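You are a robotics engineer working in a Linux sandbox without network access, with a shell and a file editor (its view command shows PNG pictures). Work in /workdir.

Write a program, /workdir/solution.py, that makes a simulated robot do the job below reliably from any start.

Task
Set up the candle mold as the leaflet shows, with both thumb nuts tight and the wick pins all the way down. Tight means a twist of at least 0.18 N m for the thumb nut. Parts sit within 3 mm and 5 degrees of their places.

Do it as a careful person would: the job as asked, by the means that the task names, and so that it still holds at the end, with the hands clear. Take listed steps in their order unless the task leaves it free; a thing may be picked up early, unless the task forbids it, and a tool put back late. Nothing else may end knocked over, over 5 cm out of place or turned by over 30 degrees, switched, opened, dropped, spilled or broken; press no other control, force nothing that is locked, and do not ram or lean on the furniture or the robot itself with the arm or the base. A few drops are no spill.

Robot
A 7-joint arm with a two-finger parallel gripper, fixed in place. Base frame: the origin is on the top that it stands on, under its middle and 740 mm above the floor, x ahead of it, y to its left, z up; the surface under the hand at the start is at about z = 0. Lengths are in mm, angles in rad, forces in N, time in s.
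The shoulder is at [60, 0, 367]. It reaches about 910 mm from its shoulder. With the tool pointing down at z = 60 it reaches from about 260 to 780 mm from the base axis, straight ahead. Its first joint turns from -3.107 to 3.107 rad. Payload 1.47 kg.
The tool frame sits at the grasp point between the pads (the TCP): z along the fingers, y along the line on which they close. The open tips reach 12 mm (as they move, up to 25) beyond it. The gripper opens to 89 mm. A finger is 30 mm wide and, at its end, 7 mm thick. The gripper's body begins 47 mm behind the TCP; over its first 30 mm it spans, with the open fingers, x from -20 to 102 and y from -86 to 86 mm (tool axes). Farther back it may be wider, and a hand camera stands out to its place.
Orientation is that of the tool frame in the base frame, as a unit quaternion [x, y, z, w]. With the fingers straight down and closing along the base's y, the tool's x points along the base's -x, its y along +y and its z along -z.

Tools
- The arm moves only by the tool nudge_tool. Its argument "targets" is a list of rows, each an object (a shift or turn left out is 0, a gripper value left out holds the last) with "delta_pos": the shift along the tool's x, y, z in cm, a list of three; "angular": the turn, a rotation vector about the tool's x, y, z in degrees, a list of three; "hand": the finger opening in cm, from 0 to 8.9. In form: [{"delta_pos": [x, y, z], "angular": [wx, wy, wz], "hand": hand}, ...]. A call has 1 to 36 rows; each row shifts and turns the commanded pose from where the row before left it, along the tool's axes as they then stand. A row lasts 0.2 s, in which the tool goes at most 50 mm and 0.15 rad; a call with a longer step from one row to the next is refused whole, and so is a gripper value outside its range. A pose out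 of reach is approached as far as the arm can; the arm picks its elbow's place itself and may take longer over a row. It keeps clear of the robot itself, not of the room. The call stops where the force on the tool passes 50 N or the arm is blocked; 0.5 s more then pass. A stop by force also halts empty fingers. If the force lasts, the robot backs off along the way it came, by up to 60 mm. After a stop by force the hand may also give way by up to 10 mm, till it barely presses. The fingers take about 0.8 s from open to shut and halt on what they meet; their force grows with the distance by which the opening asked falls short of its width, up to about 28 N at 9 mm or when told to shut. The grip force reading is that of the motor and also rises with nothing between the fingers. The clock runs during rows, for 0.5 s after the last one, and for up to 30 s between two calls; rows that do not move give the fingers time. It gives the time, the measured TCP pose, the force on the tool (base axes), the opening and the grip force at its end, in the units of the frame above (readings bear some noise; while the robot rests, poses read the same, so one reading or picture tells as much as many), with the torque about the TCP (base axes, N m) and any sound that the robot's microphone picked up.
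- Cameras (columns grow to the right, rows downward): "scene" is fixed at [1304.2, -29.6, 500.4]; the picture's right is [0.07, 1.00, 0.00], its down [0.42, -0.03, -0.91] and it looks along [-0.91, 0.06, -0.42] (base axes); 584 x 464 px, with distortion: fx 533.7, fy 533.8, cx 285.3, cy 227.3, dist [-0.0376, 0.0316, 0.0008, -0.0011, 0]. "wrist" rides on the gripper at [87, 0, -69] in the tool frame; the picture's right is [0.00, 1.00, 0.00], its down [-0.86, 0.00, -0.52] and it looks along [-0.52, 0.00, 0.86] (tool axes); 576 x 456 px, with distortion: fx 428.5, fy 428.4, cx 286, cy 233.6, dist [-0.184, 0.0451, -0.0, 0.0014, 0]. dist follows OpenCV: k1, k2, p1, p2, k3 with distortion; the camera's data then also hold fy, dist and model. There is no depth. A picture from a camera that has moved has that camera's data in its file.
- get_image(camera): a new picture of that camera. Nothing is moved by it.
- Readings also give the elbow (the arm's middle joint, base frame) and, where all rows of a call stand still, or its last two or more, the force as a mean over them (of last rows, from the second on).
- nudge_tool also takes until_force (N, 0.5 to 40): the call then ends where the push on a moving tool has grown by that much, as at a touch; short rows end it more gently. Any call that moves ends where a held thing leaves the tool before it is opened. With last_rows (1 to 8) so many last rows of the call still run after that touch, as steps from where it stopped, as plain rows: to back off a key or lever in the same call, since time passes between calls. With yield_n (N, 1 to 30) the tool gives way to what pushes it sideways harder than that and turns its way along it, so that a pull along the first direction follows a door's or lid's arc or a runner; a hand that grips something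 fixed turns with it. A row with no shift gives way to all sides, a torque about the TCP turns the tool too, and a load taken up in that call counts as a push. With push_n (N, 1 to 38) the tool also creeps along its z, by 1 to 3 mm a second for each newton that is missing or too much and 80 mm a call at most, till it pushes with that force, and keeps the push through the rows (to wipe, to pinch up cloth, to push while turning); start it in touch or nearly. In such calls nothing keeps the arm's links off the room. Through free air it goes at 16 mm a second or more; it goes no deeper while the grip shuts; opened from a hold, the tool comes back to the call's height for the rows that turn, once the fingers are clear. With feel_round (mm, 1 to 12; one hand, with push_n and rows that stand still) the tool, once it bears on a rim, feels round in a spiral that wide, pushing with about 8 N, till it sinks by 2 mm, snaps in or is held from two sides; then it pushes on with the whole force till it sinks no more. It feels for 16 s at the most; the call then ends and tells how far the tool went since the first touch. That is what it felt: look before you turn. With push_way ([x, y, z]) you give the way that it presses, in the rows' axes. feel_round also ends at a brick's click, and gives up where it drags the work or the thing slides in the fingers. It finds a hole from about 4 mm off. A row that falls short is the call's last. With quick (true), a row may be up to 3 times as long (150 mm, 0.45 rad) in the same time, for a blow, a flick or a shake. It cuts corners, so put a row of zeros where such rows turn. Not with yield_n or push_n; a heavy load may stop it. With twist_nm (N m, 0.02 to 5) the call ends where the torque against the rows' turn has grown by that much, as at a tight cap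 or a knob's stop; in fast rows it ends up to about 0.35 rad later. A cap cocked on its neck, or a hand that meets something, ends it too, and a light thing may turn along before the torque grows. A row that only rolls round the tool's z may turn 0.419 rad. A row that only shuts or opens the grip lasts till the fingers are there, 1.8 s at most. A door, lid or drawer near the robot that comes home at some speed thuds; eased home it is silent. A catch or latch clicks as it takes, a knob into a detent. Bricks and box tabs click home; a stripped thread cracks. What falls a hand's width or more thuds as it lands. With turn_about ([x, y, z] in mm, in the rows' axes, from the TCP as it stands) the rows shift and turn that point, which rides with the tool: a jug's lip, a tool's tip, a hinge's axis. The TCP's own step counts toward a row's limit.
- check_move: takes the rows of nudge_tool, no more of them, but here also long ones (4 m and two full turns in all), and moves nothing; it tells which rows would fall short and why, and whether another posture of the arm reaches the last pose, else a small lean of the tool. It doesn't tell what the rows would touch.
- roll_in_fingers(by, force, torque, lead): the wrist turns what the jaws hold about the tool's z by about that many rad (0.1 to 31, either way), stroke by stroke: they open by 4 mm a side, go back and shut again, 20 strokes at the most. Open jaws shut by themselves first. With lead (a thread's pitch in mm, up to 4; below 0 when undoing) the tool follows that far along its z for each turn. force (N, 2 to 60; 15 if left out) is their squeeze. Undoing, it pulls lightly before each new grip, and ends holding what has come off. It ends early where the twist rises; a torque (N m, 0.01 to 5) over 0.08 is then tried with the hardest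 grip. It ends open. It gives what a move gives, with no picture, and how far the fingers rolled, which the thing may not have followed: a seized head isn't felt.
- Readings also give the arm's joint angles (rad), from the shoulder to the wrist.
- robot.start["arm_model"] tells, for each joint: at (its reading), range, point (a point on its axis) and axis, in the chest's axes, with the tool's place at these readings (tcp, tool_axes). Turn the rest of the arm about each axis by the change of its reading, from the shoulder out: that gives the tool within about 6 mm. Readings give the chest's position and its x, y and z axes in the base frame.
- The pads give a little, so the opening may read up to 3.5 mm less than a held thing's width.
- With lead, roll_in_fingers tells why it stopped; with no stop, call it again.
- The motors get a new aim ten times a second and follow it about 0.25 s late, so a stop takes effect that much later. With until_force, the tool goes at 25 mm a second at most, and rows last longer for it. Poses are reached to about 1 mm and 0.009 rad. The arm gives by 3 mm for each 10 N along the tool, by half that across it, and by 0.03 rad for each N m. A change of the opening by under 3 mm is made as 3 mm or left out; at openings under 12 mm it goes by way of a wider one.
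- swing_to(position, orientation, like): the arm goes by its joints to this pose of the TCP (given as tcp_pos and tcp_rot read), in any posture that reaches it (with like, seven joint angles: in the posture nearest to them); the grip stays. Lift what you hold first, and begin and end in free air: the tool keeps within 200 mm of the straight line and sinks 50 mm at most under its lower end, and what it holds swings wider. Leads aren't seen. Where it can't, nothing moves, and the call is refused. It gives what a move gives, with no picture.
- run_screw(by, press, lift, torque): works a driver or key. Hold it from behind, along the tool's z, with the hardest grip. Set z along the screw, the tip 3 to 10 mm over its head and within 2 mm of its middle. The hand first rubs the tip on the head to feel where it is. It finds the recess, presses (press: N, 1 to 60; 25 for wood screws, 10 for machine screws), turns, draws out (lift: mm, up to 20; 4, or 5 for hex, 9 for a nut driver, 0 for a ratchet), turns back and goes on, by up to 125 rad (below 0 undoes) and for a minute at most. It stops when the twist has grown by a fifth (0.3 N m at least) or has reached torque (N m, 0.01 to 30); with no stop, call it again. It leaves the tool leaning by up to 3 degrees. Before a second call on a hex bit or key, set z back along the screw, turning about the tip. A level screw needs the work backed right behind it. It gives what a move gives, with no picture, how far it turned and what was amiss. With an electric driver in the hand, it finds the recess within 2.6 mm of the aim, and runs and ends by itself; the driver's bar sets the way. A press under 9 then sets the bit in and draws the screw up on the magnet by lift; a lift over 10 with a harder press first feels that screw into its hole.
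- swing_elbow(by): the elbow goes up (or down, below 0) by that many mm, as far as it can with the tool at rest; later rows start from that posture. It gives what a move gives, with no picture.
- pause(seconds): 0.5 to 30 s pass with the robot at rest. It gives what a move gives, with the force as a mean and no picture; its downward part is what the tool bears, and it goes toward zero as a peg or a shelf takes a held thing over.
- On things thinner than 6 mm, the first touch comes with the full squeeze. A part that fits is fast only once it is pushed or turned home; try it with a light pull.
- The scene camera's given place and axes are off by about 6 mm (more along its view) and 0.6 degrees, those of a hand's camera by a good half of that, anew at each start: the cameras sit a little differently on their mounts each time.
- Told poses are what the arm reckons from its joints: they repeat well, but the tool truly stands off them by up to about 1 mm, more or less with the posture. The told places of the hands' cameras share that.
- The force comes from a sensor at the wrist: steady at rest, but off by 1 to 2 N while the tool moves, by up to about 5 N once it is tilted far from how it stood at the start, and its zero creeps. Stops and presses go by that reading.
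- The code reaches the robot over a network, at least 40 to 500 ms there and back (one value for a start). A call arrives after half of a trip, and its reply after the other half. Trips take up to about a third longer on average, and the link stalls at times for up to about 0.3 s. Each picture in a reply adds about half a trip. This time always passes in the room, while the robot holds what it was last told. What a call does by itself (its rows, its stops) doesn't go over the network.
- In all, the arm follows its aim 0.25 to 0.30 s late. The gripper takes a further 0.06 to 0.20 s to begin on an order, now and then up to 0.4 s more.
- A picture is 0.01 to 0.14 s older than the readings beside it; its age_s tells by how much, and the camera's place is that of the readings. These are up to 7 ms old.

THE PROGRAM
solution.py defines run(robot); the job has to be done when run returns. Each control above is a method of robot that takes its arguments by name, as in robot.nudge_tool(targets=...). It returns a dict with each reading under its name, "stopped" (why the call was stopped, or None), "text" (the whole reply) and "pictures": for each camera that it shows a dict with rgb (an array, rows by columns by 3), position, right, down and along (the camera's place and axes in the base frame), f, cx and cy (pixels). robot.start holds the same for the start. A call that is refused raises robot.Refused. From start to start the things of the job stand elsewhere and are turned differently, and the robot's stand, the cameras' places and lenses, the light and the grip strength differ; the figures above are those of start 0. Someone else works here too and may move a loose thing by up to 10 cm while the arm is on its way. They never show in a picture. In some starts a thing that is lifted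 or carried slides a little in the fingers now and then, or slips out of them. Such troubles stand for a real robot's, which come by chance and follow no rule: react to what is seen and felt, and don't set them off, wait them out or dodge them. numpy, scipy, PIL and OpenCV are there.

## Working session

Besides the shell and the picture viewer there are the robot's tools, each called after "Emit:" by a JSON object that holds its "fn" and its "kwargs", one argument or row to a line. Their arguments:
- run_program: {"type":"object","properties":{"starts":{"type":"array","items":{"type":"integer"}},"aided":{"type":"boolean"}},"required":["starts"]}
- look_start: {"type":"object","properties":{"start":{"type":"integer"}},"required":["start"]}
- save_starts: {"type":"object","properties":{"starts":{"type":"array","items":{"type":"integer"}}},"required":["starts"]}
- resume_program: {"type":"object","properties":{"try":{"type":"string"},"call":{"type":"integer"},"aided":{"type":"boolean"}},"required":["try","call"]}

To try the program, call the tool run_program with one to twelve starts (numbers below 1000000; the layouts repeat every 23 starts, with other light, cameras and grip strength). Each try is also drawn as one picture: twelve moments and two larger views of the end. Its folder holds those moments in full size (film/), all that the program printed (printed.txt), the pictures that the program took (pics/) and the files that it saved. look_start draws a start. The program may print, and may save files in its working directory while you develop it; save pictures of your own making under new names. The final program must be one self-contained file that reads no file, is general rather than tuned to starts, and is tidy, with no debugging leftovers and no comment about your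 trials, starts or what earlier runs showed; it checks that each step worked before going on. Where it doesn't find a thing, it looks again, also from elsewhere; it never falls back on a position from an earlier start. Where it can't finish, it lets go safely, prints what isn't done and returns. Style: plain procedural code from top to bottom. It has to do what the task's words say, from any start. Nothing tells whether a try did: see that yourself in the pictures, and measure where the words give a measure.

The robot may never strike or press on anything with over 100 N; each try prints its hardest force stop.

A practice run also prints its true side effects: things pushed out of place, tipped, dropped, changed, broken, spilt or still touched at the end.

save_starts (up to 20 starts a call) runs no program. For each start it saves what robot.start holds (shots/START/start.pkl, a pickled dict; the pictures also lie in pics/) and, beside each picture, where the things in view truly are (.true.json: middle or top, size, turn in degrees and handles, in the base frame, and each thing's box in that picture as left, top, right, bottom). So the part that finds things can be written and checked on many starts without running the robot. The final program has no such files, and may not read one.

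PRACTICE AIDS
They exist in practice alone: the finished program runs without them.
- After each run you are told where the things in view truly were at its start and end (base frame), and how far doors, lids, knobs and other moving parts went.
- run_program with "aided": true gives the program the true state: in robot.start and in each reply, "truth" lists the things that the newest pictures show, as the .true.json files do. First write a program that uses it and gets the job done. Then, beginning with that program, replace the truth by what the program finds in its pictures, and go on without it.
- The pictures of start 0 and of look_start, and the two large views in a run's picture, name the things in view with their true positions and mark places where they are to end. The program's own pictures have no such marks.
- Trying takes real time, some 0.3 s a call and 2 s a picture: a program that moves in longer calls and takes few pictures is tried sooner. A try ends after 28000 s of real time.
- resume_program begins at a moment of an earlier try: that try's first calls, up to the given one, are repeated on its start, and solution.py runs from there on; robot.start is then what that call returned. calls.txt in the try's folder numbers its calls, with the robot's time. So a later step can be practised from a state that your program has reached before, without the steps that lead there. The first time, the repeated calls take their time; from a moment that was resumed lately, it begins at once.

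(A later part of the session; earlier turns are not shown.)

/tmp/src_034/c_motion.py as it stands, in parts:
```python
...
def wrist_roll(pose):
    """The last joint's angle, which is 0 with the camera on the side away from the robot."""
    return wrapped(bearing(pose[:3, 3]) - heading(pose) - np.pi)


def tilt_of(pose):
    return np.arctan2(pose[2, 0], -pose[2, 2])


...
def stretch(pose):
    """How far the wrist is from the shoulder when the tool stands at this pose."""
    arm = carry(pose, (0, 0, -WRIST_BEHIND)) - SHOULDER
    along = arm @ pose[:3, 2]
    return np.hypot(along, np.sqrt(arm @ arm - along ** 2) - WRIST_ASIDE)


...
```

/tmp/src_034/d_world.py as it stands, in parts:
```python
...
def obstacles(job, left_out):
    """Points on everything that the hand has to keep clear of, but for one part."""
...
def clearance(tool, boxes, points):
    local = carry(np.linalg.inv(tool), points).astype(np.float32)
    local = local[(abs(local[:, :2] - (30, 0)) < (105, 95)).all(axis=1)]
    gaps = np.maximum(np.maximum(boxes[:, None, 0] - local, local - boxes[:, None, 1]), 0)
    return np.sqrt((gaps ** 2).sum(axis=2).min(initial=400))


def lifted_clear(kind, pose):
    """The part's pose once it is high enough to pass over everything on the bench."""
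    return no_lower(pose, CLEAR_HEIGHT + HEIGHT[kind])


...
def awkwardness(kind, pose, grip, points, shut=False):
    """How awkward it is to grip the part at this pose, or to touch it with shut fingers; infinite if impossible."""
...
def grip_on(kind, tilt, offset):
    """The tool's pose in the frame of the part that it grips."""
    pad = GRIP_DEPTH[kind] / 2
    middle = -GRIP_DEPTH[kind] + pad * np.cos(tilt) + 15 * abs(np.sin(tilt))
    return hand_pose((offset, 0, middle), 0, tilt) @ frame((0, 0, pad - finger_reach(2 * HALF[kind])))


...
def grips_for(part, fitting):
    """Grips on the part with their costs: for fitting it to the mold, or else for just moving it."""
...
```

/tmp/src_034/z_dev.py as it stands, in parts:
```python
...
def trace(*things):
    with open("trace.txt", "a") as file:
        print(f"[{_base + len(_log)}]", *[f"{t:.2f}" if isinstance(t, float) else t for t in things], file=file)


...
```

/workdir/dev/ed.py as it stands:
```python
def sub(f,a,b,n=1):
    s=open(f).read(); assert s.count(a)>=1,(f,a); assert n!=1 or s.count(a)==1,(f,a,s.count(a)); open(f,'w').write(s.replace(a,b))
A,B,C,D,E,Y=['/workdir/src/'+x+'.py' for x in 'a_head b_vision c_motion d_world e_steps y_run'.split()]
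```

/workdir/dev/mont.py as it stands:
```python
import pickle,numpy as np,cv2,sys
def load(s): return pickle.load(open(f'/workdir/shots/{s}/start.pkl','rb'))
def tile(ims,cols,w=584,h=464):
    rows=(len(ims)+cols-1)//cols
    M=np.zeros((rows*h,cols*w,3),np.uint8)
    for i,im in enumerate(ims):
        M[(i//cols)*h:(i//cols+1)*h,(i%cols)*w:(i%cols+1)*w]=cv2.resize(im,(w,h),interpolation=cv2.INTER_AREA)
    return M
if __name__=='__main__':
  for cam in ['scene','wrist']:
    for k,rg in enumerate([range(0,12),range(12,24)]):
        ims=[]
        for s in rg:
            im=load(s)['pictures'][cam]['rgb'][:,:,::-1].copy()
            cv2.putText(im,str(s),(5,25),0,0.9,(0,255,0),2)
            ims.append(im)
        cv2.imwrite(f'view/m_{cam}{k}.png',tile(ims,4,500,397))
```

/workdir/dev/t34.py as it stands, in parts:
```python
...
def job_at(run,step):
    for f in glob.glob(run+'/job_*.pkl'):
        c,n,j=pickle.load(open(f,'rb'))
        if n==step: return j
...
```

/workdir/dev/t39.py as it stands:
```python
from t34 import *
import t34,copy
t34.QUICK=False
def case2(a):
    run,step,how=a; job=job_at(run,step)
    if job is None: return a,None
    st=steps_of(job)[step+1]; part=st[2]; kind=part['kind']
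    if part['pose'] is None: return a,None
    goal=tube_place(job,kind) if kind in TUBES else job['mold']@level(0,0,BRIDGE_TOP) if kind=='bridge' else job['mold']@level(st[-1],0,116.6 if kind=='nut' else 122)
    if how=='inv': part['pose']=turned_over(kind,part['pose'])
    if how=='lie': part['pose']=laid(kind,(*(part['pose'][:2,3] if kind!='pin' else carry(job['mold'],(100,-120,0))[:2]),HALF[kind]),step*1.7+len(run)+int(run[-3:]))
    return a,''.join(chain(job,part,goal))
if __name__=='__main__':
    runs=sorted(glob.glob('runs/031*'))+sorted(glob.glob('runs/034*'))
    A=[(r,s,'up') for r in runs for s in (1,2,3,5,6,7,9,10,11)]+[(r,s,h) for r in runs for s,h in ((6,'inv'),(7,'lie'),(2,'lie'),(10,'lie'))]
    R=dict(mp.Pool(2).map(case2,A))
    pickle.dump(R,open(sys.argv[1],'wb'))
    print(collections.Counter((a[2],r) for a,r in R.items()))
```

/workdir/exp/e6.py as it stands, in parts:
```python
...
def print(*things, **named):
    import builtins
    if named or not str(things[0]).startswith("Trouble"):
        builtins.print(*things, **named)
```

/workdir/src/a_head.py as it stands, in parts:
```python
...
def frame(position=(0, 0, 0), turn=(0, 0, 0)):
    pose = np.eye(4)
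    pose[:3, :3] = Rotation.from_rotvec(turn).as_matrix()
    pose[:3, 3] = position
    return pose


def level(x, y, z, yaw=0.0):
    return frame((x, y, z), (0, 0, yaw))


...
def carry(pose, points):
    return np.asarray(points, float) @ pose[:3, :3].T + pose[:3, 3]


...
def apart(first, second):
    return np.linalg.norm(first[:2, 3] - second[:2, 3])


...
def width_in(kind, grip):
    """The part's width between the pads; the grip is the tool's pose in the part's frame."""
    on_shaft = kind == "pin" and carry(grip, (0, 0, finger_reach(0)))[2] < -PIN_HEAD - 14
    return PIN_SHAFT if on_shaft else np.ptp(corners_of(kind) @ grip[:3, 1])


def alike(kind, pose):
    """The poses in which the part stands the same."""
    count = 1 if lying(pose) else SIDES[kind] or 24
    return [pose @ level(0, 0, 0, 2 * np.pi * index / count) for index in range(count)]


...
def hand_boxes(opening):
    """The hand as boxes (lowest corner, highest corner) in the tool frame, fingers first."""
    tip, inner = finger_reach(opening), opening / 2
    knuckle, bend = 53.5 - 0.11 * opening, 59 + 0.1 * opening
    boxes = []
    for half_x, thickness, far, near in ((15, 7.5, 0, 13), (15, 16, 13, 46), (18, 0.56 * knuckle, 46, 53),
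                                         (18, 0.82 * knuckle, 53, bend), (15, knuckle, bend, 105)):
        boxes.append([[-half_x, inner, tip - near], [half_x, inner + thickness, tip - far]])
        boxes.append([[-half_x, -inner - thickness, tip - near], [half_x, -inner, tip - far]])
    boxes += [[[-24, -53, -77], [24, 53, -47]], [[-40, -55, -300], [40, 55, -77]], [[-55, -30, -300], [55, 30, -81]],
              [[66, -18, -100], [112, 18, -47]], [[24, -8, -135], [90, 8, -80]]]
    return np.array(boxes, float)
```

```bash
cd /workdir && cat src/e_steps.py src/y_run.py
```

```text
# ---------------------------------------------------------------- taking and putting down

def carrying_height(job):
    """The height of the TCP at which the held part passes over everything on the bench."""
    return CLEAR_HEIGHT + max(25, HEIGHT[job["held"]["kind"]] + np.linalg.inv(job["in hand"])[2, 3])


def tool_for(job, goal):
    return goal @ np.linalg.inv(job["in hand"])


def held_above(job, goal):
    return (job["tool"] @ job["in hand"])[2, 3] - goal[2, 3]


def holding(job):
    return 0.8 * job["width"] - 2 < job["opening"] < job["width"] + 2.5


def in_bridge(part):
    return part["kind"] == "pin" and part["pose"][2, 3] > BRIDGE_TOP + PIN_HEAD


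def hover_over(job, part, grip):
    """Brings the open hand over the part, and tells whether things there stand as they were last seen."""
    planned = part["pose"]
    before = [(other, other["pose"]) for other in job["parts"] if other["pose"] is not None]
    job["barred"].append(planned @ grip)
    travel(job, lifted_clear(part["kind"], planned) @ grip, opening=89)
    if not reachable(job, planned @ grip):
        return False
    job["barred"].pop()
    if not upright(planned) or in_bridge(part):
        return True
    if part["name"] not in update_parts(job, [photograph(job)], planned[:2, 3], 150):
        if part["name"] not in update_parts(job, [look_at(job, planned[:3, 3], 400)], planned[:2, 3], 200):
            part["pose"] = None
            return False
        travel(job, lifted_clear(part["kind"], planned) @ grip)
    trace("  seen", between(planned, part["pose"])[:3, 3], turn_of(between(planned, part["pose"])))
    return (all(apart(other["pose"], pose) < 6 for other, pose in before)
            and np.linalg.norm(turn_of(between(planned, part["pose"]))) < 0.1)


def find_flats(job, part, grip):
    """Grips a nut anew till the pads lie on two of its eight flats: on its corners it rolls when it is turned."""
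    first, points = part["pose"], obstacles(job, part)
    off = np.pi / 8 - np.arccos(min(1.0, job["opening"] / (2 * HALF["nut"] - 0.1)))
    for turn in (off, -off):
        pose = first @ level(0, 0, 0, turn)
        if job["opening"] > NUT_ON_FLATS and awkwardness("nut", pose, grip, points) < np.inf:
            trace("  regrip", job["opening"], turn)
            set_opening(job, NUT_OPENING)
            move(job, [pose @ grip], rest=1)
            set_opening(job, 0)
            part["pose"] = pose


def seen_in_fingers(job, part):
    """The pose of a part that was gripped from above. Little shows of a pin's head between the pads."""
    kind = part["kind"]
    pose, fitting, _ = fit_standing(photograph(job), kind, part["pose"], GRIPPED, (12, 6, 3, 2))
    trace("  gripped", job["opening"], "moved", between(part["pose"], pose)[:3, 3], "fit", fitting)
    if fitting < (0.3 if kind == "pin" else 0.5):
        raise RuntimeError(f"the {part['name']} does not sit well in the fingers")
    return pose


def close_on(job, part, grip):
    """Goes down round the part as it was last seen, grips it, notes how it sits in the fingers and lifts it."""
    kind, pose = part["kind"], part["pose"]
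    grasp, job["width"] = pose @ grip, width_in(kind, grip)
    if not upright(pose):
        part["pose"] = None
    move(job, [lifted_clear(kind, pose) @ grip], opening=job["width"] + PLAY[kind])
    if feel_way(job, grasp[2, 3] - job["aim"][2, 3], 5) and job["tool"][2, 3] > grasp[2, 3] + 2:
        job["barred"].append(grasp)
        raise RuntimeError(f"the hand met something on its way to the {part['name']}")
    move(job, [no_lower(grasp, job["aim"][2, 3] + bool(job["reply"]["stopped"]))], rest=1)
    set_opening(job, 0)
    if not holding(job):
        raise RuntimeError(f"the fingers did not close on the {part['name']}")
    if upright(pose):
        if kind == "nut" and grasp[2, 2] < -0.999:
            find_flats(job, part, grip)
        job["in hand"] = between(job["tool"], seen_in_fingers(job, part))
    else:
        job["in hand"] = between(raised(grasp, job["tool"][2, 3] - grasp[2, 3]), pose)
        trace("  gripped fallen", job["opening"], job["tool"][:3, 3] - grasp[:3, 3], job["reply"]["joint angles"])
    job["held"] = part
    move(job, [raised(job["aim"], 45 if kind == "pin" else 20)], 8)
    move(job, [no_lower(job["aim"], carrying_height(job))])


def drag_out(job, part):
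    """Draws a part that can't be gripped where it is into the open, pressing lightly on it with the finger tips."""
    plan, part["pose"] = plan_drag(job, part), None
    if plan is None:
        raise RuntimeError(f"there is no room to get at the {part['name']}")
    touch, way = plan
    job["barred"].append(touch)
    travel(job, no_lower(touch, CLEAR_HEIGHT + 30), opening=0)
    touched = feel_way(job, touch[2, 3] + 10 - job["aim"][2, 3], 4) or feel_way(job, -15, 3, 1.0)
    trace("  drag touch", job["tool"][2, 3] - touch[2, 3], job["reply"]["stopped"])
    if touched and job["tool"][2, 3] < touch[2, 3] + 8:
        rows = [{}] * 4 + rows_along(job["aim"], [frame(way) @ job["aim"]], 3)
        note(job, job["robot"].nudge_tool(targets=rows, push_n=4))
        job["aim"] = job["tool"]
        trace("  dragged", job["tool"][:3, 3] - touch[:3, 3], job["reply"]["stopped"], job["reply"]["ft_force"])
    move(job, [no_lower(job["aim"], CLEAR_HEIGHT + 30)], 15)


def held_from_above(job):
    return job["in hand"][2, 2] < -0.8


def pick_up(job, part, goal):
    """Lifts the part in a grip that suits the goal and returns the goal, turned to suit the grip.

    A part that can't be gripped that way as it stands or lies is first put down in a better way.
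    Without a goal that is all that is done. A pin that lay is let go a little short of its goal.
    """
    kind = part["kind"]
    for _ in range(10):
        if job["reply"]["time_s"] > PATIENCE:
            break
        if part["pose"] is not None and lying(part["pose"]):
            look_closely(job, part, middle_of(kind, part["pose"]))
        if part["pose"] is None:
            survey(job, [part])
        if part["pose"] is None:
            raise RuntimeError(f"the {part['name']} was not found")
        goals = [] if goal is None else [raised(goal, 30 * lying(part["pose"]))]
        plan = goals and plan_grip(job, part, goals, grips_for(part, True))
        direct = bool(plan)
        for places in [] if plan else resting_poses(job, part):
            plan = plan or plan_grip(job, part, places, grips_for(part, False))
        if not plan:
            drag_out(job, part)
            continue
        part["pose"], grip, target = plan
        if not hover_over(job, part, grip):
            continue
        close_on(job, part, grip)
        if direct and (kind != "nut" or held_from_above(job) and job["opening"] <= NUT_ON_FLATS):
            return target
        put_down(job)
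        if goal is None:
            return None
    raise RuntimeError(f"the {part['name']} could not be picked up")


def check_hold(job):
    """Makes sure that the part is still held, and notes it if it has slid in the fingers."""
    kind = job["held"]["kind"]
    if not holding(job):
        raise RuntimeError(f"the {job['held']['name']} slipped out of the fingers")
    if not held_from_above(job):
        return
    view, expected = photograph(job), job["tool"] @ job["in hand"]
    unmoved = fit_part([view], kind, expected, GRIPPED / 10, (3, 2))[1]
    trace("  in hand", unmoved)
    if unmoved < 0.65:
        pose, fitting, _ = max((fit_part([view], kind, raised(expected, -drop), SLID, (12, 6, 3, 2))
                                for drop in np.arange(-3, GRIP_DEPTH[kind], 3)), key=lambda fit: fit[1])
        trace("  slid?", between(expected, pose)[:3, 3], turn_of(between(expected, pose)) * 1000, fitting)
        if fitting > max(0.5, unmoved + 0.15):
            job["in hand"] = between(job["tool"], pose)


def release(job):
    """Opens the fingers and takes the hand up."""
    part, job["held"] = job["held"], None
    part["pose"] = job["tool"] @ job["in hand"]
    set_opening(job, job["width"] + PLAY[part["kind"]])
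    move(job, [raised(job["aim"], GRIP_DEPTH[part["kind"]])], 10)
    move(job, [no_lower(job["aim"], CLEAR_HEIGHT + 30)], rest=4)


def put_down(job):
    """Sets the held part on the bench where there is room, upright if the grip allows it."""
    part, grip = job["held"], np.linalg.inv(job["in hand"])
    points = obstacles(job, part)
    ways = [easiest(job, part, places, grip, points) for places in resting_poses(job, part)]
    place = next((place for cost, place in ways if cost < np.inf), None)
    if place is None:
        raise RuntimeError(f"there is no room to put the {part['name']} down")
    job["barred"].append(place @ grip)
    travel(job, raised(place @ grip, 110), carrying_height(job))
    check_hold(job)
    move(job, [raised(tool_for(job, place), 110)])
    feel_way(job, -98, 4) or feel_way(job, -18, 4, 1.0)
    check_hold(job)
    trace("  put down", held_above(job, place), "tilt", tilt_of(job["tool"]), "roll", wrist_roll(job["tool"]), "at", place[:3, 3], place[:3, 2], job["reply"]["joint angles"])
    job["barred"].pop()
    as_planned = held_above(job, place) < 14
    release(job)
    either_end = part["kind"] in TUBES and place[2, 2] < -0.8
    part["pose"] = None if not as_planned else turned_over(part["kind"], place) if either_end else place


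def recover(job):
    """Gets the hand clear and empty after something has gone wrong."""
    part = job["held"]
    if part is not None and not holding(job):
        job["held"], part["pose"] = None, None
    if job["held"] is None:
        set_opening(job, min(job["opening"] + 12, 89))
        move(job, [no_lower(job["aim"], CLEAR_HEIGHT + 30)], 15)
    else:
        move(job, [no_lower(job["aim"], carrying_height(job))], 15)
        if part["kind"] == "pin" and part["pose"] is not None:
            thread_pin(job, part["pose"], BRIDGE_TOP if in_bridge(part) else BLOCK_TOP)
            release(job)
        else:
            put_down(job)


def let_go(job):
    """Lowers what is still held till it rests on something, and opens the fingers."""
    part = job["held"]
    if part is not None:
        feel_way(job, finger_reach(0) + 4 - job["aim"][2, 3], 4)
        release(job)
        part["pose"] = None


# ---------------------------------------------------------------- tubes and bridge

def confirm(part, goal, view):
    """Tells whether the view shows the part at its goal, and notes that."""
    pose, fitting, shown = fit_part([view], part["kind"], goal, CLOSE_BY, (6, 3, 2))
    trace("  confirm", part["name"], between(goal, pose)[:3, 3], np.degrees(heading(between(goal, pose))), "fit", fitting, shown)
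    part["placed"] = bool(fitting > MIN_FIT[part["kind"]] - 0.1 and shown > 0.4
                          and np.linalg.norm(pose[:3, 3] - goal[:3, 3]) < 3)
    if part["placed"]:
        part["pose"] = raised(turned_like(part["kind"], pose, goal), goal[2, 3] - pose[2, 3])
    return part["placed"]


def fit_over(job, goal, entry, points, tolerance, force):
    """Lowers the held part onto its seat. It first meets the mold at entry above the goal;
    the points, in its own frame, are those that have to find their way."""
    travel(job, raised(tool_for(job, goal), entry + 20), carrying_height(job))
    check_hold(job)
    for x, y in SEARCH:
        above = raised(tool_for(job, goal @ level(2.5 * tolerance * x, 2.5 * tolerance * y, 0)), entry + 5)
        settle(job, above, carry(job["in hand"], points), tolerance)
        feel_way(job, -10, 5, 1.0) or feel_way(job, -entry, force, 2.0)
        check_hold(job)
        trace("  seat", x, y, held_above(job, goal), job["reply"]["ft_force"])
        if held_above(job, goal) < 2.5:
            return
        move(job, [raised(job["aim"], entry + 5 - held_above(job, goal))], 4)
    raise RuntimeError(f"the {job['held']['name']} did not go onto its place")


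def tube_place(job, kind):
    return job["mold"] @ level(TUBES[kind], 0, PLATE[2] + HEIGHT[kind])


def make_room(job, bridge):
    """Lays the bridge aside if the tubes, once they stand, would leave no room to grip it."""
    parts = [dict(part, pose=tube_place(job, part["kind"])) if part["kind"] in TUBES else part for part in job["parts"]]
    if bridge["pose"] is not None and not plan_grip(dict(job, parts=parts), bridge,
                                                    [job["mold"] @ level(0, 0, BRIDGE_TOP)], grips_for(bridge, True)):
        pick_up(job, bridge, None)


def seat(job, part, goal, entry, points, tolerance, force):
    if part["pose"] is None and confirm(part, goal, look_at(job, goal[:3, 3], 260)):
        return
    goal = pick_up(job, part, goal)
    fit_over(job, goal, entry, points, tolerance, force)
    release(job)
    if not confirm(part, goal, photograph(job)):
        part["pose"] = None
        raise RuntimeError(f"the {part['name']} does not sit in its place")


def seat_tube(job, part):
    kind = part["kind"]
    seat(job, part, tube_place(job, kind), PLUG_TOP - PLATE[2], [(0, 0, -HEIGHT[kind])], 0.6, 8)


def check_tubes(job, tubes):
    """Looks at all tubes together, and stands one on its plug again if it is no longer there."""
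    view = look_at(job, tube_place(job, "square tube")[:3, 3], 300)
    for tube in tubes:
        if not confirm(tube, tube_place(job, tube["kind"]), view):
            tube["pose"] = None
    for tube in tubes:
        if not tube["placed"]:
            seat_tube(job, tube)


def seat_bridge(job, part):
    seat(job, part, job["mold"] @ level(0, 0, BRIDGE_TOP), STUD_TOP - BRIDGE_TOP + HEIGHT["bridge"],
         [(x, 0, -HEIGHT["bridge"]) for x in STUDS], 0.45, 12)


# ---------------------------------------------------------------- thumb nuts

def catch_thread(job, goal):
    """Sets the held nut on its stud and turns it, till a light pull no longer lifts it off."""
    entry = STUD_TOP - BRIDGE_TOP
    goal = goal @ level(0, 0, 0, wrist_roll(tool_for(job, goal)) + FIRST_TURN / 2)
    height = carrying_height(job)
    for x, y in SEARCH[:7]:
        travel(job, raised(tool_for(job, goal), entry + 14), height)
        check_hold(job)
        if job["opening"] > NUT_ON_FLATS + 0.3 or job["in hand"][2, 2] > -0.9985:
            raise RuntimeError(f"the {job['held']['name']} sits askew in the fingers")
        centre, height = job["in hand"][:3, 3] * (1, 1, 0), 0
        settle(job, raised(tool_for(job, goal @ level(2 * x, 2 * y, 0)), entry + 2.5), [centre], 0.6)
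        rows = [{}] * 7 + [{"angular": [0, 0, np.degrees(FIRST_TURN / 10)]}] * 10 + [{}]
        note(job, job["robot"].nudge_tool(targets=rows, turn_about=centre.tolist(), push_n=4))
        job["aim"] = job["tool"]
        trace("  nut turned", between(goal, job["tool"] @ job["in hand"])[:3, 3], job["reply"]["ft_force"], job["reply"]["stopped"])
        pulled = feel_way(job, 14, 11, 1.0)
        trace("  nut pulled", pulled, held_above(job, goal), job["reply"]["ft_force"])
        if pulled and holding(job) and held_above(job, goal) < entry:
            return
    raise RuntimeError(f"the {job['held']['name']} did not catch the thread")


def nut_on_stud(part, pose, view):
    """Tells whether the view shows the nut on its stud, and notes how high it stands."""
    found, fitting, _ = fit_part([view], "nut", pose, ON_STUD, (16, 8, 4, 2))
    trace("  nut at", between(pose, found)[:2, 3], found[2, 3] - BRIDGE_TOP - HEIGHT["nut"], fitting)
    part["placed"] = bool(fitting > 0.65 and apart(found, pose) < 4.5)
    part["pose"] = raised(pose, found[2, 3] - pose[2, 3]) if part["placed"] else None
    return part["placed"]


def start_nut(job, part, x):
    goal = job["mold"] @ level(x, 0, BRIDGE_TOP + HEIGHT["nut"])
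    started, part["to go"] = raised(goal, NUT_TRAVEL), NUT_RUN
    if part["pose"] is None and nut_on_stud(part, started, look_at(job, goal[:3, 3], 220)):
        return
    catch_thread(job, raised(pick_up(job, part, started), -NUT_TRAVEL))
    started[:2, 3] = (job["tool"] @ job["in hand"])[:2, 3]
    release(job)
    if not nut_on_stud(part, started, photograph(job)):
        raise RuntimeError(f"the {part['name']} does not sit on its stud")


def roll_nut(job, part, by):
    """Turns the nut between the fingers by so much at most; returns the twist that ended it, or 0.

    The open hand then turns back, since with the last joint at its limit the elbow would stray towards the mast.
    """
    reply = note(job, job["robot"].roll_in_fingers(by=float(min(by, 31)), torque=TWIST, lead=PITCH))
    job["aim"] = job["tool"]
    part["to go"] -= reply["fingers rolled"]
    trace("  rolled", reply["fingers rolled"], reply["strokes"], reply["stopped"], job["tool"][:3, 3], reply["time_s"], reply["joint angles"])
    set_opening(job, NUT_OPENING)
    move(job, [job["aim"] @ level(0, 0, 0, -max(0, reply["joint angles"][6]))], rest=1)
    if not reply["stopped"]:
        return 0.0
    slipping = re.search(r"at about ([0-9.]+) N m", reply["stopped"])
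    if not slipping and "twist" not in reply["stopped"]:
        raise RuntimeError(f"the {part['name']} could not be turned: {reply['stopped']}")
    return float(slipping[1]) if slipping else TWIST


def turn_nut(job, part, by):
    """Turns a nut on its stud by so much at most, looks at it, and tells whether it is down and tight."""
    pose, before = part["pose"], part["to go"]
    grasp = hand_pose(pose[:3, 3] + (0, 0, 13.5), bearing(pose[:3, 3]) + np.pi / 2)
    travel(job, raised(grasp, 22), opening=NUT_OPENING)
    if feel_way(job, -22, 5):
        raise RuntimeError(f"the hand met something on its way to the {part['name']}")
    twist = roll_nut(job, part, by)
    move(job, [raised(job["aim"], 22)], 8, rest=3)
    expected = no_lower(raised(pose, (part["to go"] - before) * PITCH / (2 * np.pi)), BRIDGE_TOP + HEIGHT["nut"])
    if not nut_on_stud(part, expected, photograph(job)):
        part["pose"] = expected
        raise RuntimeError(f"the {part['name']} does not sit on its stud")
    return twist > TIGHT and part["pose"][2, 3] < BRIDGE_TOP + HEIGHT["nut"] + 1.8


def tighten_nuts(job, first, second):
    """Tightens the nuts by turns, till each has held the twist again after the other one was turned.

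    A nut that bears down alone levers the bridge's other end up, so both are brought close to it first.
    The pads can slip round a tight nut, so only in the first rounds does their turning count as the nut's.
    """
    for part, short in [(first, 6.0)] * 3 + [(second, 2.5)] * 3:
        if part["to go"] > short + 1:
            turn_nut(job, part, part["to go"] - short)
    tight = 0
    for count, part in enumerate((first, second) * 5):
        before = part["to go"]
        if not turn_nut(job, part, 6 * np.pi):
            tight = 0
        elif count < 4 and before - part["to go"] > 1.5:
            tight = 1
        else:
            tight += 1
        if tight == 3:
            return
    raise RuntimeError("the nuts do not come tight on the bridge")


# ---------------------------------------------------------------- wick pins

def thread_pin(job, goal, face):
    """Feels with the held pin's tip for the hole in a face at that height, and lets the pin down to the goal.

    A pin may lean between the pads, so the search runs mostly along them.
    """
    entry = face + HEIGHT["pin"] - goal[2, 3]
    travel(job, raised(tool_for(job, goal), entry + 20), carrying_height(job))
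    for x, y in PIN_SEARCH:
        check_hold(job)
        tool = tool_for(job, goal @ level(x, y, 0))
        move(job, [raised(tool, job["aim"][2, 3] - tool[2, 3])], 8, rest=2)
        touched = feel_way(job, entry - 9 - held_above(job, goal), 3, 1.5)
        trace("  peck", x, y, touched, held_above(job, goal) - entry)
        if not touched:
            feel_towards(job, raised(tool_for(job, goal), -3), 8, 3.0)
            trace("  down", held_above(job, goal), job["reply"]["ft_force"])
            return
        move(job, [raised(job["aim"], 7)], 7)
    raise RuntimeError(f"the {job['held']['name']} did not find its hole")


def press_home(job, goal):
    """Presses on a pin's head with the finger tips and returns how far above the goal it stops."""
    home = hand_pose(goal[:3, 3] + (0, 0, finger_reach(0)), bearing(goal[:3, 3]))
    travel(job, raised(home, max(job["aim"][2, 3] - home[2, 3], 45)), opening=0)
    feel_way(job, home[2, 3] + 6 - job["aim"][2, 3], 6)
    feel_way(job, home[2, 3] - 6 - job["aim"][2, 3], 6, 1.0)
    height = job["tool"][2, 3] - home[2, 3]
    move(job, [raised(job["aim"], 30)], 15)
    trace("  pressed", height)
    return height


def seat_pin(job, part, bridge, x):
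    goal = bridge["pose"] @ level(x, 0, PIN_HEAD)
    if part["pose"] is not None or not confirm(part, goal, look_at(job, goal[:3, 3], 220)):
        thread_pin(job, pick_up(job, part, goal), BRIDGE_TOP)
        release(job)
        confirm(part, goal, photograph(job))
    height = press_home(job, goal)
    part["placed"] = bool(abs(height) < 2.5)
    part["pose"] = goal if part["placed"] else raised(goal, height) if height > 0 else None
    if not part["placed"]:
        raise RuntimeError(f"the {part['name']} is not all the way down")


# ---------------------------------------------------------------- the job

def look_round(job):
    angle = bearing(job["tool"][:3, 3])
    travel(job, hand_pose(spot_at(angle, 420, 380), angle), 380)
    survey(job, job["parts"], find_mold(job))


def step_back(job):
    move(job, [raised(job["aim"], 60)])


def steps_of(job):
    tubes, bridge, nuts, pins = job["parts"][:3], job["parts"][3], job["parts"][4:6], job["parts"][6:]
    steps = [("finding the parts", look_round), ("making room for the tubes", make_room, bridge)]
    steps += [(f"standing the {tube['name']} on its plug", seat_tube, tube) for tube in tubes]
    steps += [("checking the tubes", check_tubes, tubes), ("laying the bridge over the studs", seat_bridge, bridge)]
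    steps += [(f"starting the {nut['name']} on its stud", start_nut, nut, x) for nut, x in zip(nuts, STUDS)]
    steps += [("tightening the nuts", tighten_nuts, *nuts)]
    steps += [(f"pushing the {pin['name']} down", seat_pin, pin, bridge, x) for pin, x in zip(pins, TUBES.values())]
    return steps + [("taking the hand away", step_back)]


def succeeds(job, step, *arguments):
    try:
        step(job, *arguments)
    except (RuntimeError, job["robot"].Refused) as trouble:
        print(f"Trouble: {trouble}")
        trace("!!", trouble)
        return False
    return True


def persevere(job, step, *arguments):
    """Tries a step again and again, getting the hand clear in between; tells whether it worked in the end."""
    for _ in range(8):
        if succeeds(job, step, *arguments):
            return True
        succeeds(job, recover) or succeeds(job, recover) or succeeds(job, let_go)
    return False


def run(robot):
    names = [*TUBES, "bridge", "first nut", "second nut", "first pin", "second pin", "third pin"]
    parts = [{"name": name, "kind": name if name in SIDES else name.split()[1], "pose": None, "placed": False}
             for name in names]
    job = {"robot": robot, "camera error": np.eye(4), "parts": parts, "held": None, "leaflet": None,
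           "block": [], "barred": []}
    note(job, robot.start)
    job["aim"] = job["tool"]
    steps = steps_of(job)
    for index, (_, *step) in enumerate(steps):
        checkpoint(job, index - 1)
        if not persevere(job, *step):
            print("Not done: " + "; ".join(name for name, *_ in steps[index:]))
            return
    print("The mold is set up.")
```

```bash
cd /workdir && cat dev/t34.py; cat build.sh; cat src/z_dev.py
```

```text
"""planner test: parts that have come to rest against something"""
from lib import *
import lib, multiprocessing as mp, collections
lib.trace=lambda *a:None
def job_at(run,step):
    for f in glob.glob(run+'/job_*.pkl'):
        c,n,j=pickle.load(open(f,'rb'))
        if n==step: return j
def chain(job,part,goal):
    kind=part['kind']; log=[]
    for n in range(6):
        plan=plan_grip(job,part,[raised(goal,30*lying(part['pose']))],grips_for(part,True))
        if plan: return log+['ok']
        for places in resting_poses(job,part):
            plan=plan or plan_grip(job,part,places,grips_for(part,False))
        if not plan: return log+(['drag'] if plan_drag(job,part) else ['STUCK'])
        place=plan[2]; part['pose']=turned_over(kind,place) if kind in TUBES and place[2,2]<-.8 else place
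        log.append('L' if lying(place) else 'U' if upright(part['pose']) else 'I')
        if QUICK: return log+['ok']
    return log+['LOOP']
QUICK=True
def solid(job,part):
    mold=job['mold']; P=[('plate',walls(mold,rectangle(*PLATE)))]
    P+=[('block',walls(level(*h[:2,3],0,heading(mold)),rectangle(24,21,BLOCK_TOP))) for h in job['block']]
    b,r=job['leaflet']; P.append(('leaflet',carry(b,np.linspace((-210,0,0),(210,0,0),120))))
    P.append(('stand',walls(np.eye(4),STAND)))
    return [(n,p[p[:,2]<20][:,:2]) for n,p in P]
def setup(a):
    run,step,seed,how=a; rng=np.random.default_rng(seed); job=job_at(run,step)
    if job is None: return None
    st=steps_of(job)[step+1]; part=st[2]; kind=part['kind']
    if part['pose'] is None: return None
    goal=tube_place(job,kind) if kind in TUBES else job['mold']@level(st[-1],0,116.6 if kind=='nut' else 122)
    S=solid(job,part)
    def posed(c,yaw): return laid(kind,(*c,HALF[kind]),yaw) if how=='lie' else turned_over(kind,level(*c,15,yaw)) if how=='inv' else level(*c,HEIGHT[kind],yaw)
    def hit(pose):
        hull=bounds(kind,pose)[:,:2].astype(np.float32); c=hull.mean(0)
        if kind=='pin': hull=cv2.convexHull(carry(pose,[(0,8,0),(0,-8,0),(0,-8,-26),(0,8,-26),(0,0,-105)])[:,:2].astype(np.float32))[:,0]
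        m=between(job['mold'],level(*c,0))[:2,3]
        if (abs(m)<(144,42)).all(): return 'plate'
        if (abs(m-(299,41))<(76,21)).all(): return 'block'
        for n,p in S:
            p=p[np.linalg.norm(p-c,axis=1)<70]
            if any(cv2.pointPolygonTest(hull,(float(q[0]),float(q[1])),True)>-0.5 for q in p): return n
    for _ in range(300):
        u=rng.random()**2; c=part['pose'][:2,3]*(1-u)+goal[:2,3]*u+rng.normal(0,15,2); yaw=rng.uniform(0,6.28); d=rng.uniform(0,6.28); d=np.array([np.cos(d),np.sin(d)])
        if hit(posed(c,yaw)): continue
        for k in range(75):
            what=hit(posed(c+2*d,yaw))
            if what: break
            c=c+2*d
        if what and not any(o is not part and o['pose'] is not None and o['pose'][2,3]<70 and apart(o['pose'],level(*c,0))<HALF[o['kind']]+HALF[kind]+8 for o in job['parts']): break
    else: return None
    part['pose']=posed(c,yaw)
    return job,part,goal,what
def case(a):
    s=setup(a)
    if s is None: return None
    job,part,goal,what=s; pose=part['pose']; t=time.time(); r=chain(job,part,goal); kind=part['kind']
    return ('tube' if kind in TUBES else kind)+' '+a[3],''.join(r),distance_out(pose[:3,3]),time.time()-t,a,between(job['mold'],pose),what,kind
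CASES={'n':((6,'lie'),(7,'lie')),'i':((6,'inv'),(7,'inv')),'u':((6,'up'),(7,'up')),'t':((1,'lie'),(2,'lie'),(3,'lie')),'s':((1,'up'),(2,'up'),(3,'up')),'p':((9,'lie'),(10,'lie'),(11,'lie'))}
if __name__=='__main__':
    runs=sorted(glob.glob('runs/026*'))+sorted(glob.glob('runs/029*'))
    A=[(r,s,k+7*s+100*i,how) for i,r in enumerate(runs) for c in sys.argv[1] for s,how in CASES[c] for k in range(int(sys.argv[2]))]
    R=[r for r in mp.Pool(2).map(case,A) if r]
    for k in sorted({(r[0],r[6]) for r in R}):
        X=[r for r in R if (r[0],r[6])==k]; print(k,len(X),'drag',sum('drag' in r[1] for r in X),'stuck',sum('STUCK' in r[1] for r in X),'max cpu',round(max(r[3] for r in X)))
    pickle.dump(R,open('/tmp/t34.pkl','wb'))
#!/bin/bash
# ./build.sh [final | JOB.pkl [EXPERIMENT.py]]
cd /workdir
if [ "$1" = final ]; then cat src/[a-y]_*.py | grep -v '^ *trace(' | grep -v '^ *checkpoint(' > solution.py
else
  cat src/[a-z]_*.py > solution.py
  [ -n "$1" ] && echo "_RESUME = '$(base64 -w0 $1)'" >> solution.py
  [ -n "$2" ] && cat $2 >> solution.py
fi
python3 -m py_compile solution.py && wc -l solution.py


import pickle, time, base64
np.set_printoptions(suppress=True, precision=2, linewidth=200)
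_log = []
_base = 0
_RESUME = None


def trace(*things):
    with open("trace.txt", "a") as file:
        print(f"[{_base + len(_log)}]", *[f"{t:.2f}" if isinstance(t, float) else t for t in things], file=file)


def do_steps(job, first):
    steps = steps_of(job)[1:]
    for index in range(first, len(steps)):
        checkpoint(job, index)
        if not persevere(job, *steps[index][1:]):
            succeeds(job, let_go)
            print("Not done", steps[index][0])
            return
    print("The mold is set up.")


def checkpoint(job, name):
    if name < 0:
        return
    state = {k: v for k, v in job.items() if k != "robot"}
    state["reply"] = {k: v for k, v in job["reply"].items() if k not in ("pictures", "truth")}
    call = _base + len(_log)
    pickle.dump((call, name, state), open(f"job_{call}.pkl", "wb"))
    pickle.dump((job["mold"], job["camera error"]), open("cal.pkl", "wb"))
    trace("==", name, "t", job["reply"]["time_s"])


class _Spy:
    def __init__(self, robot):
        self._robot, self.start, self.Refused = robot, robot.start, robot.Refused

    def __getattr__(self, name):
        def call(**arguments):
            if len(_log) > 1000:
                raise KeyError("call budget")
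            try:
                reply = getattr(self._robot, name)(**arguments)
            except self.Refused as refusal:
                _log.append(("refused " + name, arguments, {"text": str(refusal)}))
                raise
            slim = dict(reply)
            slim["pictures"] = {k: {a: b for a, b in v.items() if a != "rgb"} for k, v in reply.get("pictures", {}).items()}
            _log.append((name, arguments, slim))
            return reply
        return call


_run = run


def run(robot):
    global _base
    began = time.process_time()
    try:
        if _RESUME:
            _base, name, job = pickle.loads(base64.b64decode(_RESUME))
            job["robot"] = _Spy(robot)
            pickle.dump((job["mold"], job["camera error"]), open("cal.pkl", "wb"))
            pickle.dump(job["reply"], open("first.pkl", "wb"))
            globals().get("_experiment", do_steps)(job, name)
        else:
            _run(_Spy(robot))
    except Exception:
        import traceback
        trace(traceback.format_exc())
        print("CRASH", traceback.format_exc().splitlines()[-1])
    finally:
        pickle.dump(_log, open("log.pkl", "wb"))
        print("cpu", round(time.process_time() - began), "calls", len(_log), "pictures", sum(c[0] == "get_image" for c in _log))
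```

```bash
cd /workdir && ./build.sh && cat dev/lib.py && cat > /tmp/t40.py <<'EOF'
import sys; sys.path.insert(0,'/workdir/dev')
import pickle
old=pickle.load(open('/tmp/old.pkl','rb')); new=pickle.load(open('/tmp/new.pkl','rb'))
for a in new:
    if old.get(a)!=new[a] or (a[2]=='up' and new[a] not in ('ok',None)): print(a,old.get(a),new[a])
EOF
python3 /tmp/t40.py
```

```text
1817 solution.py
import glob,json,pickle,sys,time,os
import numpy as np, cv2
np.set_printoptions(suppress=True,precision=2,linewidth=200)
exec(''.join(open(f).read() for f in sorted(glob.glob('/workdir/src/[a-y]_*.py'))))
trace=print; checkpoint=lambda *a:None
def loadpic(f):
    j=json.load(open(f[:-4]+'.json')); j['rgb']=cv2.imread(f)[:,:,::-1].copy(); return j
def start(s): return pickle.load(open(f'/workdir/shots/{s}/start.pkl','rb'))
NAMES={'round mold tube':'round tube','square mold tube':'square tube','hexagonal mold tube':'hexagonal tube','wick bridge':'bridge','wick pin':'pin','thumb nut':'nut'}
def truth(s): return [(NAMES[t['name']],np.array(t['centre']),t['yaw']) for t in json.load(open(f'/workdir/shots/{s%23}/pics/000_scene.true.json'))['things'] if t['name'] in NAMES]
def overlay(view,kind,pose,k=2,reach=2):
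    im=cv2.resize(np.clip(view['image'],0,255).astype(np.uint8)[...,::-1],None,fx=k,fy=k,interpolation=cv2.INTER_CUBIC)
    e=find_edges(view,kind,pose,reach); m=misfit(view,pose,e)
    for p,f,r in zip(project(view,carry(pose,e[0])),e[3],m):
        cv2.circle(im,(int((p[0]+.5)*k*4-2),int((p[1]+.5)*k*4-2)),4,(0,255,0) if f and abs(r)<.9 else (255,0,255),-1,cv2.LINE_AA,2)
    return im
def views_of(run,error=None):
    L=pickle.load(open(run+'/log.pkl','rb')); fs=sorted(glob.glob(run+'/pics/*_wrist.png'))[1:]
    if error is None: error=pickle.load(open(run+'/cal.pkl','rb'))[1]
    out=[]; last=None; k=0
    for i,(n,a,r) in enumerate(L):
        if 'tcp_pos' in r: last=r
        if n=='get_image' and a['camera']=='wrist':
            p=dict(r['pictures']['wrist']); p['rgb']=cv2.imread(fs[k])[:,:,::-1].copy(); v=make_view(p); v['file']=fs[k]; k+=1
            v['pose']=v['told']@error; v['tool']=frame(last['tcp_pos'],Rotation.from_quat(last['tcp_rot']).as_rotvec()); v['fingers']=hand_boxes(last['grip_width'])[:8]; v['call']=i; v['truth']=r.get('truth'); v['opening']=last['grip_width']
            out.append(v)
    return out
def crop(view,kind,pose,half=32,k=5,marks=True):
    c=project(view,pose[:3,3]); im=overlay(view,kind,pose,k) if marks else cv2.resize(np.clip(view['image'],0,255).astype(np.uint8)[...,::-1],None,fx=k,fy=k,interpolation=cv2.INTER_CUBIC)
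    return cv2.getRectSubPix(im,(2*half*k,2*half*k),(float(c[0]*k),float(c[1]*k)))
sys.path.insert(0,'/workdir/dev')
from mont import tile
('runs/031_start130', 11, 'up') drag drag
('runs/031_start131', 11, 'up') drag drag
('runs/031_start132', 7, 'up') Uok Uok
('runs/031_start133', 2, 'up') ok drag
('runs/031_start133', 11, 'up') drag drag
('runs/031_start135', 7, 'up') Uok Uok
('runs/031_start135', 11, 'up') drag drag
('runs/031_start139', 7, 'up') Uok Uok
('runs/031_start139', 11, 'up') drag drag
('runs/031_start141', 11, 'up') drag drag
('runs/034_start142', 11, 'up') drag drag
('runs/034_start143', 11, 'up') drag drag
('runs/034_start145', 11, 'up') drag drag
('runs/034_start146', 7, 'up') ok Uok
('runs/034_start146', 11, 'up') drag drag
('runs/034_start149', 7, 'up') Uok Uok
('runs/034_start150', 7, 'up') Uok Uok
('runs/034_start150', 11, 'up') drag drag
('runs/034_start151', 7, 'up') Uok Uok
('runs/034_start152', 7, 'up') ok Uok
('runs/031_start133', 2, 'lie') LUok drag
('runs/034_start142', 7, 'lie') Uok LUok
('runs/034_start146', 6, 'inv') LUok LLUok
('runs/034_start152', 7, 'lie') Uok LUok
```

```bash
cd /workdir && python3 - <<'EOF'
import re
s=open('dev/t39.py').read()
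s=s.replace("job['mold']@level(st[-1],0,116.6 if kind=='nut' else 122)","job['mold']@level(st[-1],0,116.6) if kind=='nut' else job['parts'][3]['pose']@level(st[-1],0,26)")
open('dev/t39.py','w').write(s)
EOF
cat > /tmp/t41.py <<'EOF'
import sys; sys.path.insert(0,'/workdir/dev')
from t34 import *
import lib
job=job_at('runs/031_start133',2); part=job['parts'][1]; kind=part['kind']; print(part['name'],part['pose'][:3,3])
print([(p['name'],None if p['pose'] is None else p['pose'][:3,3]) for p in job['parts']])
board,reach=job['leaflet']; print(board,reach)
pts=obstacles(job,part)
for cost,grip in grips_for(part,True):
    for pose in alike(kind,part['pose']):
        tool=pose@grip; w=width_in(kind,grip)
        boxes=np.vstack([hand_boxes(w)[:2],hand_boxes(w+14)])
        cl=[clearance(tool,boxes[i:i+1],pts) for i in range(len(boxes))]
        st=[stretch(step @ grip) for step in np.linspace(pose, lifted_clear(kind, pose), 4)]
        if max(st)<660: print(round(tilt_of(tool),2),round(wrist_roll(tool),2),round(max(st)),awkwardness(kind,pose,grip,pts),np.round(cl[-5:],1),round(min(cl[:-5]),1))
EOF
python3 /tmp/t41.py; grep -n "plan square" -A3 runs/031_start133/trace.txt
```

```text
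square tube [ 817.51 -273.53   66.  ]
[('round tube', array([ 672.68, -244.09,   82.  ])), ('square tube', array([ 817.51, -273.53,   66.  ])), ('hexagonal tube', array([ 542.22, -363.14,   66.  ])), ('bridge', array([400.25,  28.41,  14.  ])), ('first nut', array([586.47, -46.06,  15.  ])), ('second nut', array([ 245.59, -399.08,   15.  ])), ('first pin', array([ 353.41, -284.24,  111.  ])), ('second pin', array([ 247.87, -284.88,  111.  ])), ('third pin', array([ 301.17, -283.38,  111.  ]))]
[[  -0.99    0.06   -0.13  678.02]
 [  -0.14   -0.39    0.91 -449.71]
 [   0.      0.92    0.39    0.  ]
 [   0.      0.      0.      1.  ]] 222.13203435596427
0.42 -0.31 647 inf [20.  20.   8.7 20.  20. ] 20.0
-0.42 2.83 647 inf [20.  20.   8.7  0.  15.2] 20.0
0.54 -0.31 630 inf [20.  11.9  0.  20.  20. ] 20.0
30:[71]   plan square tube 1.96 tilt 0.54 0.54 at [-3.37  0.   -5.51] rolls -0.31 -0.42
31-[74]   check every row is in reach
32-[75]   seen [-0.48  0.12  0.  ] [-0.  0. -0.]
33-[80]   gripped 46.70 moved [ 0.54 -1.25  0.27] fit 0.88
```

```bash
cd /workdir && cat >> /tmp/t41.py <<'EOF'
grip=grip_on(kind,0.54,0)
for pose in alike(kind,part['pose']):
    tool=pose@grip
    if abs(wrist_roll(tool)+0.31)<0.02:
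        loc=carry(np.linalg.inv(tool),pts); m=(abs(loc[:,0])<62)&(abs(loc[:,1])<60)&(loc[:,2]<-70); print(np.round(loc[m]))
EOF
python3 /tmp/t41.py | tail -40; ls /tmp/t3*.py /tmp/*.py | head -80
```

```text
square tube [ 817.51 -273.53   66.  ]
[('round tube', array([ 672.68, -244.09,   82.  ])), ('square tube', array([ 817.51, -273.53,   66.  ])), ('hexagonal tube', array([ 542.22, -363.14,   66.  ])), ('bridge', array([400.25,  28.41,  14.  ])), ('first nut', array([586.47, -46.06,  15.  ])), ('second nut', array([ 245.59, -399.08,   15.  ])), ('first pin', array([ 353.41, -284.24,  111.  ])), ('second pin', array([ 247.87, -284.88,  111.  ])), ('third pin', array([ 301.17, -283.38,  111.  ]))]
[[  -0.99    0.06   -0.13  678.02]
 [  -0.14   -0.39    0.91 -449.71]
 [   0.      0.92    0.39    0.  ]
 [   0.      0.      0.      1.  ]] 222.13203435596427
0.42 -0.31 647 inf [20.  20.   8.7 20.  20. ] 20.0
-0.42 2.83 647 inf [20.  20.   8.7  0.  15.2] 20.0
0.54 -0.31 630 inf [20.  11.9  0.  20.  20. ] 20.0
[[-53. -23. -83.]
 [-52. -26. -82.]
 [-53. -29. -83.]
 [-56. -29. -85.]
 [-58. -26. -85.]
 [-56. -23. -84.]
 [-57. -23. -77.]
 [-56. -26. -76.]
 [-57. -29. -77.]
 [-60. -29. -79.]
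 [-62. -26. -79.]
 [-60. -23. -78.]
 [-61. -23. -71.]
 [-61. -29. -71.]]
/tmp/e.py
/tmp/e_old.py
/tmp/p1.py
/tmp/p2.py
/tmp/p3.py
/tmp/p4.py
/tmp/p5.py
/tmp/t35.py
/tmp/t35.py
/tmp/t36.py
/tmp/t36.py
/tmp/t37.py
/tmp/t37.py
/tmp/t38.py
/tmp/t38.py
/tmp/t40.py
/tmp/t41.py
/tmp/v1.py
/tmp/v2.py
/tmp/v3.py
```

```bash
cd /workdir && cat /tmp/t37.py; echo ------; cat /tmp/t38.py
```

```text
exec(open('/workdir/dev/lib.py').read())
import sys
V=views_of('runs/031_start132')
for v in V:
    if 296<v['call']<480:
        c=np.array([582.,481.])
        if not visible(v,np.array([[582.,481,10]]))[0]: continue
        out=[]
        for g in guess_nuts(v,c,40,15.0):
            if apart(g,level(*c,0))<12:
                scale=v['focal'][0]/np.linalg.norm(g[:3,3]-v['pose'][:3,3]); w=max(2.5,4*scale)
                out.append([(round(float(fit_part([v],'nut',s,STANDING,(w,(w+2)/2,2))[1]),2),fit_part([v],'nut',s,STANDING,(w,(w+2)/2,2))[0][:2,3].round(1).tolist()) for s in stances('nut',g)])
        print(v['call'],round(np.linalg.norm(v['pose'][:3,3]-(582,481,10))),out)
------
exec(open('/workdir/dev/lib.py').read())
import sys
trace=lambda *a:None
new=fit_standing
old=lambda v,k,g,s,r: fit_part([v],k,g,s,r)
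for run in sorted(glob.glob('runs/031*')+glob.glob('runs/029*')+glob.glob('runs/026*'))[int(sys.argv[1])::2]:
    f=sorted(glob.glob(run+'/job_*.pkl'),key=lambda f:int(f.split('_')[-1][:-4]))[0]
    call,_,job=pickle.load(open(f,'rb'))
    V=[v for v in views_of(run) if v['call']<call]
    nuts=[p['pose'] for p in job['parts'][4:6] if p['pose'] is not None]
    out=[]
    for fn in (old,new):
        fit_standing=fn
        S=sightings_of(job,'nut',V,job['mold'][:2,3],480)
        good=[[ (q,apart(p,n)) for q,k,p in S if apart(p,n)<8] for n in nuts]
        bad=[(round(float(q),2),p[:2,3].round().tolist()) for q,k,p in S if all(apart(p,n)>=8 for n in nuts)]
        out.append(([(len(g),round(float(max(g)[0]),2),round(float(max(g)[1]),1)) if g else None for g in good],bad))
    print(run[5:],out[0],'|',out[1],flush=True)
```

```bash
cd /workdir && grep -H "met something" runs/03[14]*/trace.txt runs/02[69]*/trace.txt; cat > /tmp/t42.py <<'EOF'
import sys; sys.path.insert(0,'/workdir/dev')
from t34 import *
import re
for run in sorted(glob.glob('runs/031*')+glob.glob('runs/034*')+glob.glob('runs/029*')+glob.glob('runs/026*')):
    L=None
    jobs=sorted([pickle.load(open(f,'rb')) for f in glob.glob(run+'/job_*.pkl')],key=lambda j:j[0])
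    for line in open(run+'/trace.txt'):
        if 'met something' in line:
            n=int(re.match(r'\[(\d+)\]',line)[1]); L=L or pickle.load(open(run+'/log.pkl','rb'))
            r=L[n-1][2]; tool=frame(r['tcp_pos'],Rotation.from_quat(r['tcp_rot']).as_rotvec())
            job=[j for j in jobs if j[0]<=n][-1][2]
            print(run,line.strip(),tool[:3,3],round(tilt_of(tool),2),r['ft_force'],r['ft_torque'])
            for p in job['parts']:
                if p['pose'] is not None and apart(p['pose'],tool)<130: print('    ',p['name'],carry(np.linalg.inv(tool),p['pose'][:3,3]))
EOF
python3 /tmp/t42.py
```

```text
runs/031_start130/trace.txt:[55] !! the hand met something on its way to the round tube
runs/031_start138/trace.txt:[104] !! the hand met something on its way to the bridge
runs/034_start146/trace.txt:[225] !! the hand met something on its way to the second nut
runs/034_start146/trace.txt:[233] !! the hand met something on its way to the second nut
runs/034_start146/trace.txt:[241] !! the hand met something on its way to the second nut
runs/026_start111/trace.txt:[56] !! the hand met something on its way to the square tube
runs/026_start117/trace.txt:[125] !! the hand met something on its way to the bridge
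runs/029_start125/trace.txt:[35] !! the hand met something on its way to the round tube
runs/026_start111 [56] !! the hand met something on its way to the square tube [210.9 322.5  86.6] 0.0 [0.3, -0.1, 0.8] [0.05, 0.01, -0.02]
     square tube [-1.12  0.55 20.6 ]
runs/026_start117 [125] !! the hand met something on its way to the bridge [ 425.2 -461.9   38. ] 0.0 [-0.6, 0.9, 2.1] [-0.04, 0.05, -0.03]
     bridge [-1.36 -0.13 24.  ]
runs/029_start125 [35] !! the hand met something on its way to the round tube [336.5 309.9  84.9] -0.0 [-0.1, -0.2, 0.3] [0.04, -0.04, 0.0]
     round tube [-0.02 -0.35 18.9 ]
     hexagonal tube [-83.36 -90.24  18.9 ]
     first nut [48.08 78.7  69.9 ]
runs/031_start130 [55] !! the hand met something on its way to the round tube [ 93.9 615.8  86.1] -0.0 [-0.1, 0.0, 1.0] [0.01, -0.02, -0.01]
     round tube [ 0.21  0.23 20.1 ]
runs/031_start138 [104] !! the hand met something on its way to the bridge [ 531.3 -124.3   38.7] 0.0 [-0.1, -0.3, 1.0] [0.03, -0.01, 0.01]
     bridge [-0.17  0.01 24.7 ]
runs/034_start146 [225] !! the hand met something on its way to the second nut [340.  154.6  29.5] 0.0 [-0.1, 0.0, 1.3] [-0.02, 0.01, 0.0]
     second nut [ 0.86  1.38 14.5 ]
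     first pin [-53.67  16.76 -81.61]
     second pin [-61.81 -37.44 -81.62]
     third pin [-68.62 -88.22 -81.63]
runs/034_start146 [233] !! the hand met something on its way to the second nut [340.1 154.1  29.4] 0.0 [0.0, 0.2, 1.4] [-0.04, 0.04, -0.02]
     second nut [ 0.15  1.13 14.4 ]
     first pin [-54.72 -13.02 -81.71]
     second pin [-34.51 -63.97 -81.69]
     third pin [ -14.88 -111.3   -81.67]
runs/034_start146 [241] !! the hand met something on its way to the second nut [340.3 154.1  29.6] 0.0 [-0.1, 0.4, 1.2] [-0.05, 0.0, -0.02]
     second nut [ 0.26  1.02 14.6 ]
     first pin [-56.59   1.49 -81.4 ]
     second pin [-50.18 -52.95 -81.4 ]
     third pin [ -43.4  -103.73  -81.4 ]
```

```bash
cd /workdir && cat > /tmp/p6.py <<'EOF'
exec(open('/workdir/dev/ed.py').read())
sub(A,'''    boxes += [[[-24, -53, -77], [24, 53, -47]], [[-40, -55, -300], [40, 55, -77]], [[-55, -30, -300], [55, 30, -81]],
              [[66, -18, -100], [112, 18, -47]], [[24, -8, -135], [90, 8, -80]]]
''','''    boxes += [[[-24, -53, -77], [24, 53, -47]], [[-40, -55, -300], [40, 55, -77]],
              [[-48, -30, -300], [48, 30, -81]], [[-55, -14, -300], [55, 14, -81]],
              [[66, -18, -100], [112, 18, -47]], [[24, -8, -135], [90, 8, -80]]]
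''')
EOF
python3 /tmp/p6.py && ./build.sh && cd dev && cd .. && time python3 dev/t39.py /tmp/new.pkl && python3 /tmp/t40.py
```

```text
1818 solution.py
Counter({('up', 'ok'): 205, ('lie', 'LUok'): 26, ('lie', 'Uok'): 20, ('inv', 'LUok'): 18, ('lie', 'ok'): 15, ('up', 'Uok'): 8, ('lie', 'Lok'): 8, ('inv', 'ILUok'): 4, ('up', None): 3, ('inv', 'LLUok'): 2, ('lie', 'LLUok'): 1, ('lie', 'drag'): 1, ('lie', None): 1})
('runs/031_start130', 11, 'up') drag ok
('runs/031_start131', 11, 'up') drag ok
('runs/031_start132', 7, 'up') Uok Uok
('runs/031_start133', 11, 'up') drag ok
('runs/031_start135', 7, 'up') Uok Uok
('runs/031_start135', 11, 'up') drag ok
('runs/031_start139', 7, 'up') Uok Uok
('runs/031_start139', 11, 'up') drag ok
('runs/031_start141', 11, 'up') drag ok
('runs/034_start142', 11, 'up') drag ok
('runs/034_start143', 11, 'up') drag ok
('runs/034_start145', 11, 'up') drag ok
('runs/034_start146', 7, 'up') ok Uok
('runs/034_start146', 11, 'up') drag ok
('runs/034_start149', 7, 'up') Uok Uok
('runs/034_start150', 7, 'up') Uok Uok
('runs/034_start150', 11, 'up') drag ok
('runs/034_start151', 7, 'up') Uok Uok
('runs/034_start152', 7, 'up') ok Uok
('runs/031_start133', 2, 'lie') LUok drag
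('runs/034_start142', 7, 'lie') Uok LUok
('runs/034_start143', 6, 'inv') IIIIIILOOP ILUok
('runs/034_start146', 6, 'inv') LUok LLUok
('runs/034_start152', 7, 'lie') Uok LUok
real	1m9.822s
user	2m0.560s
sys	0m6.095s
```

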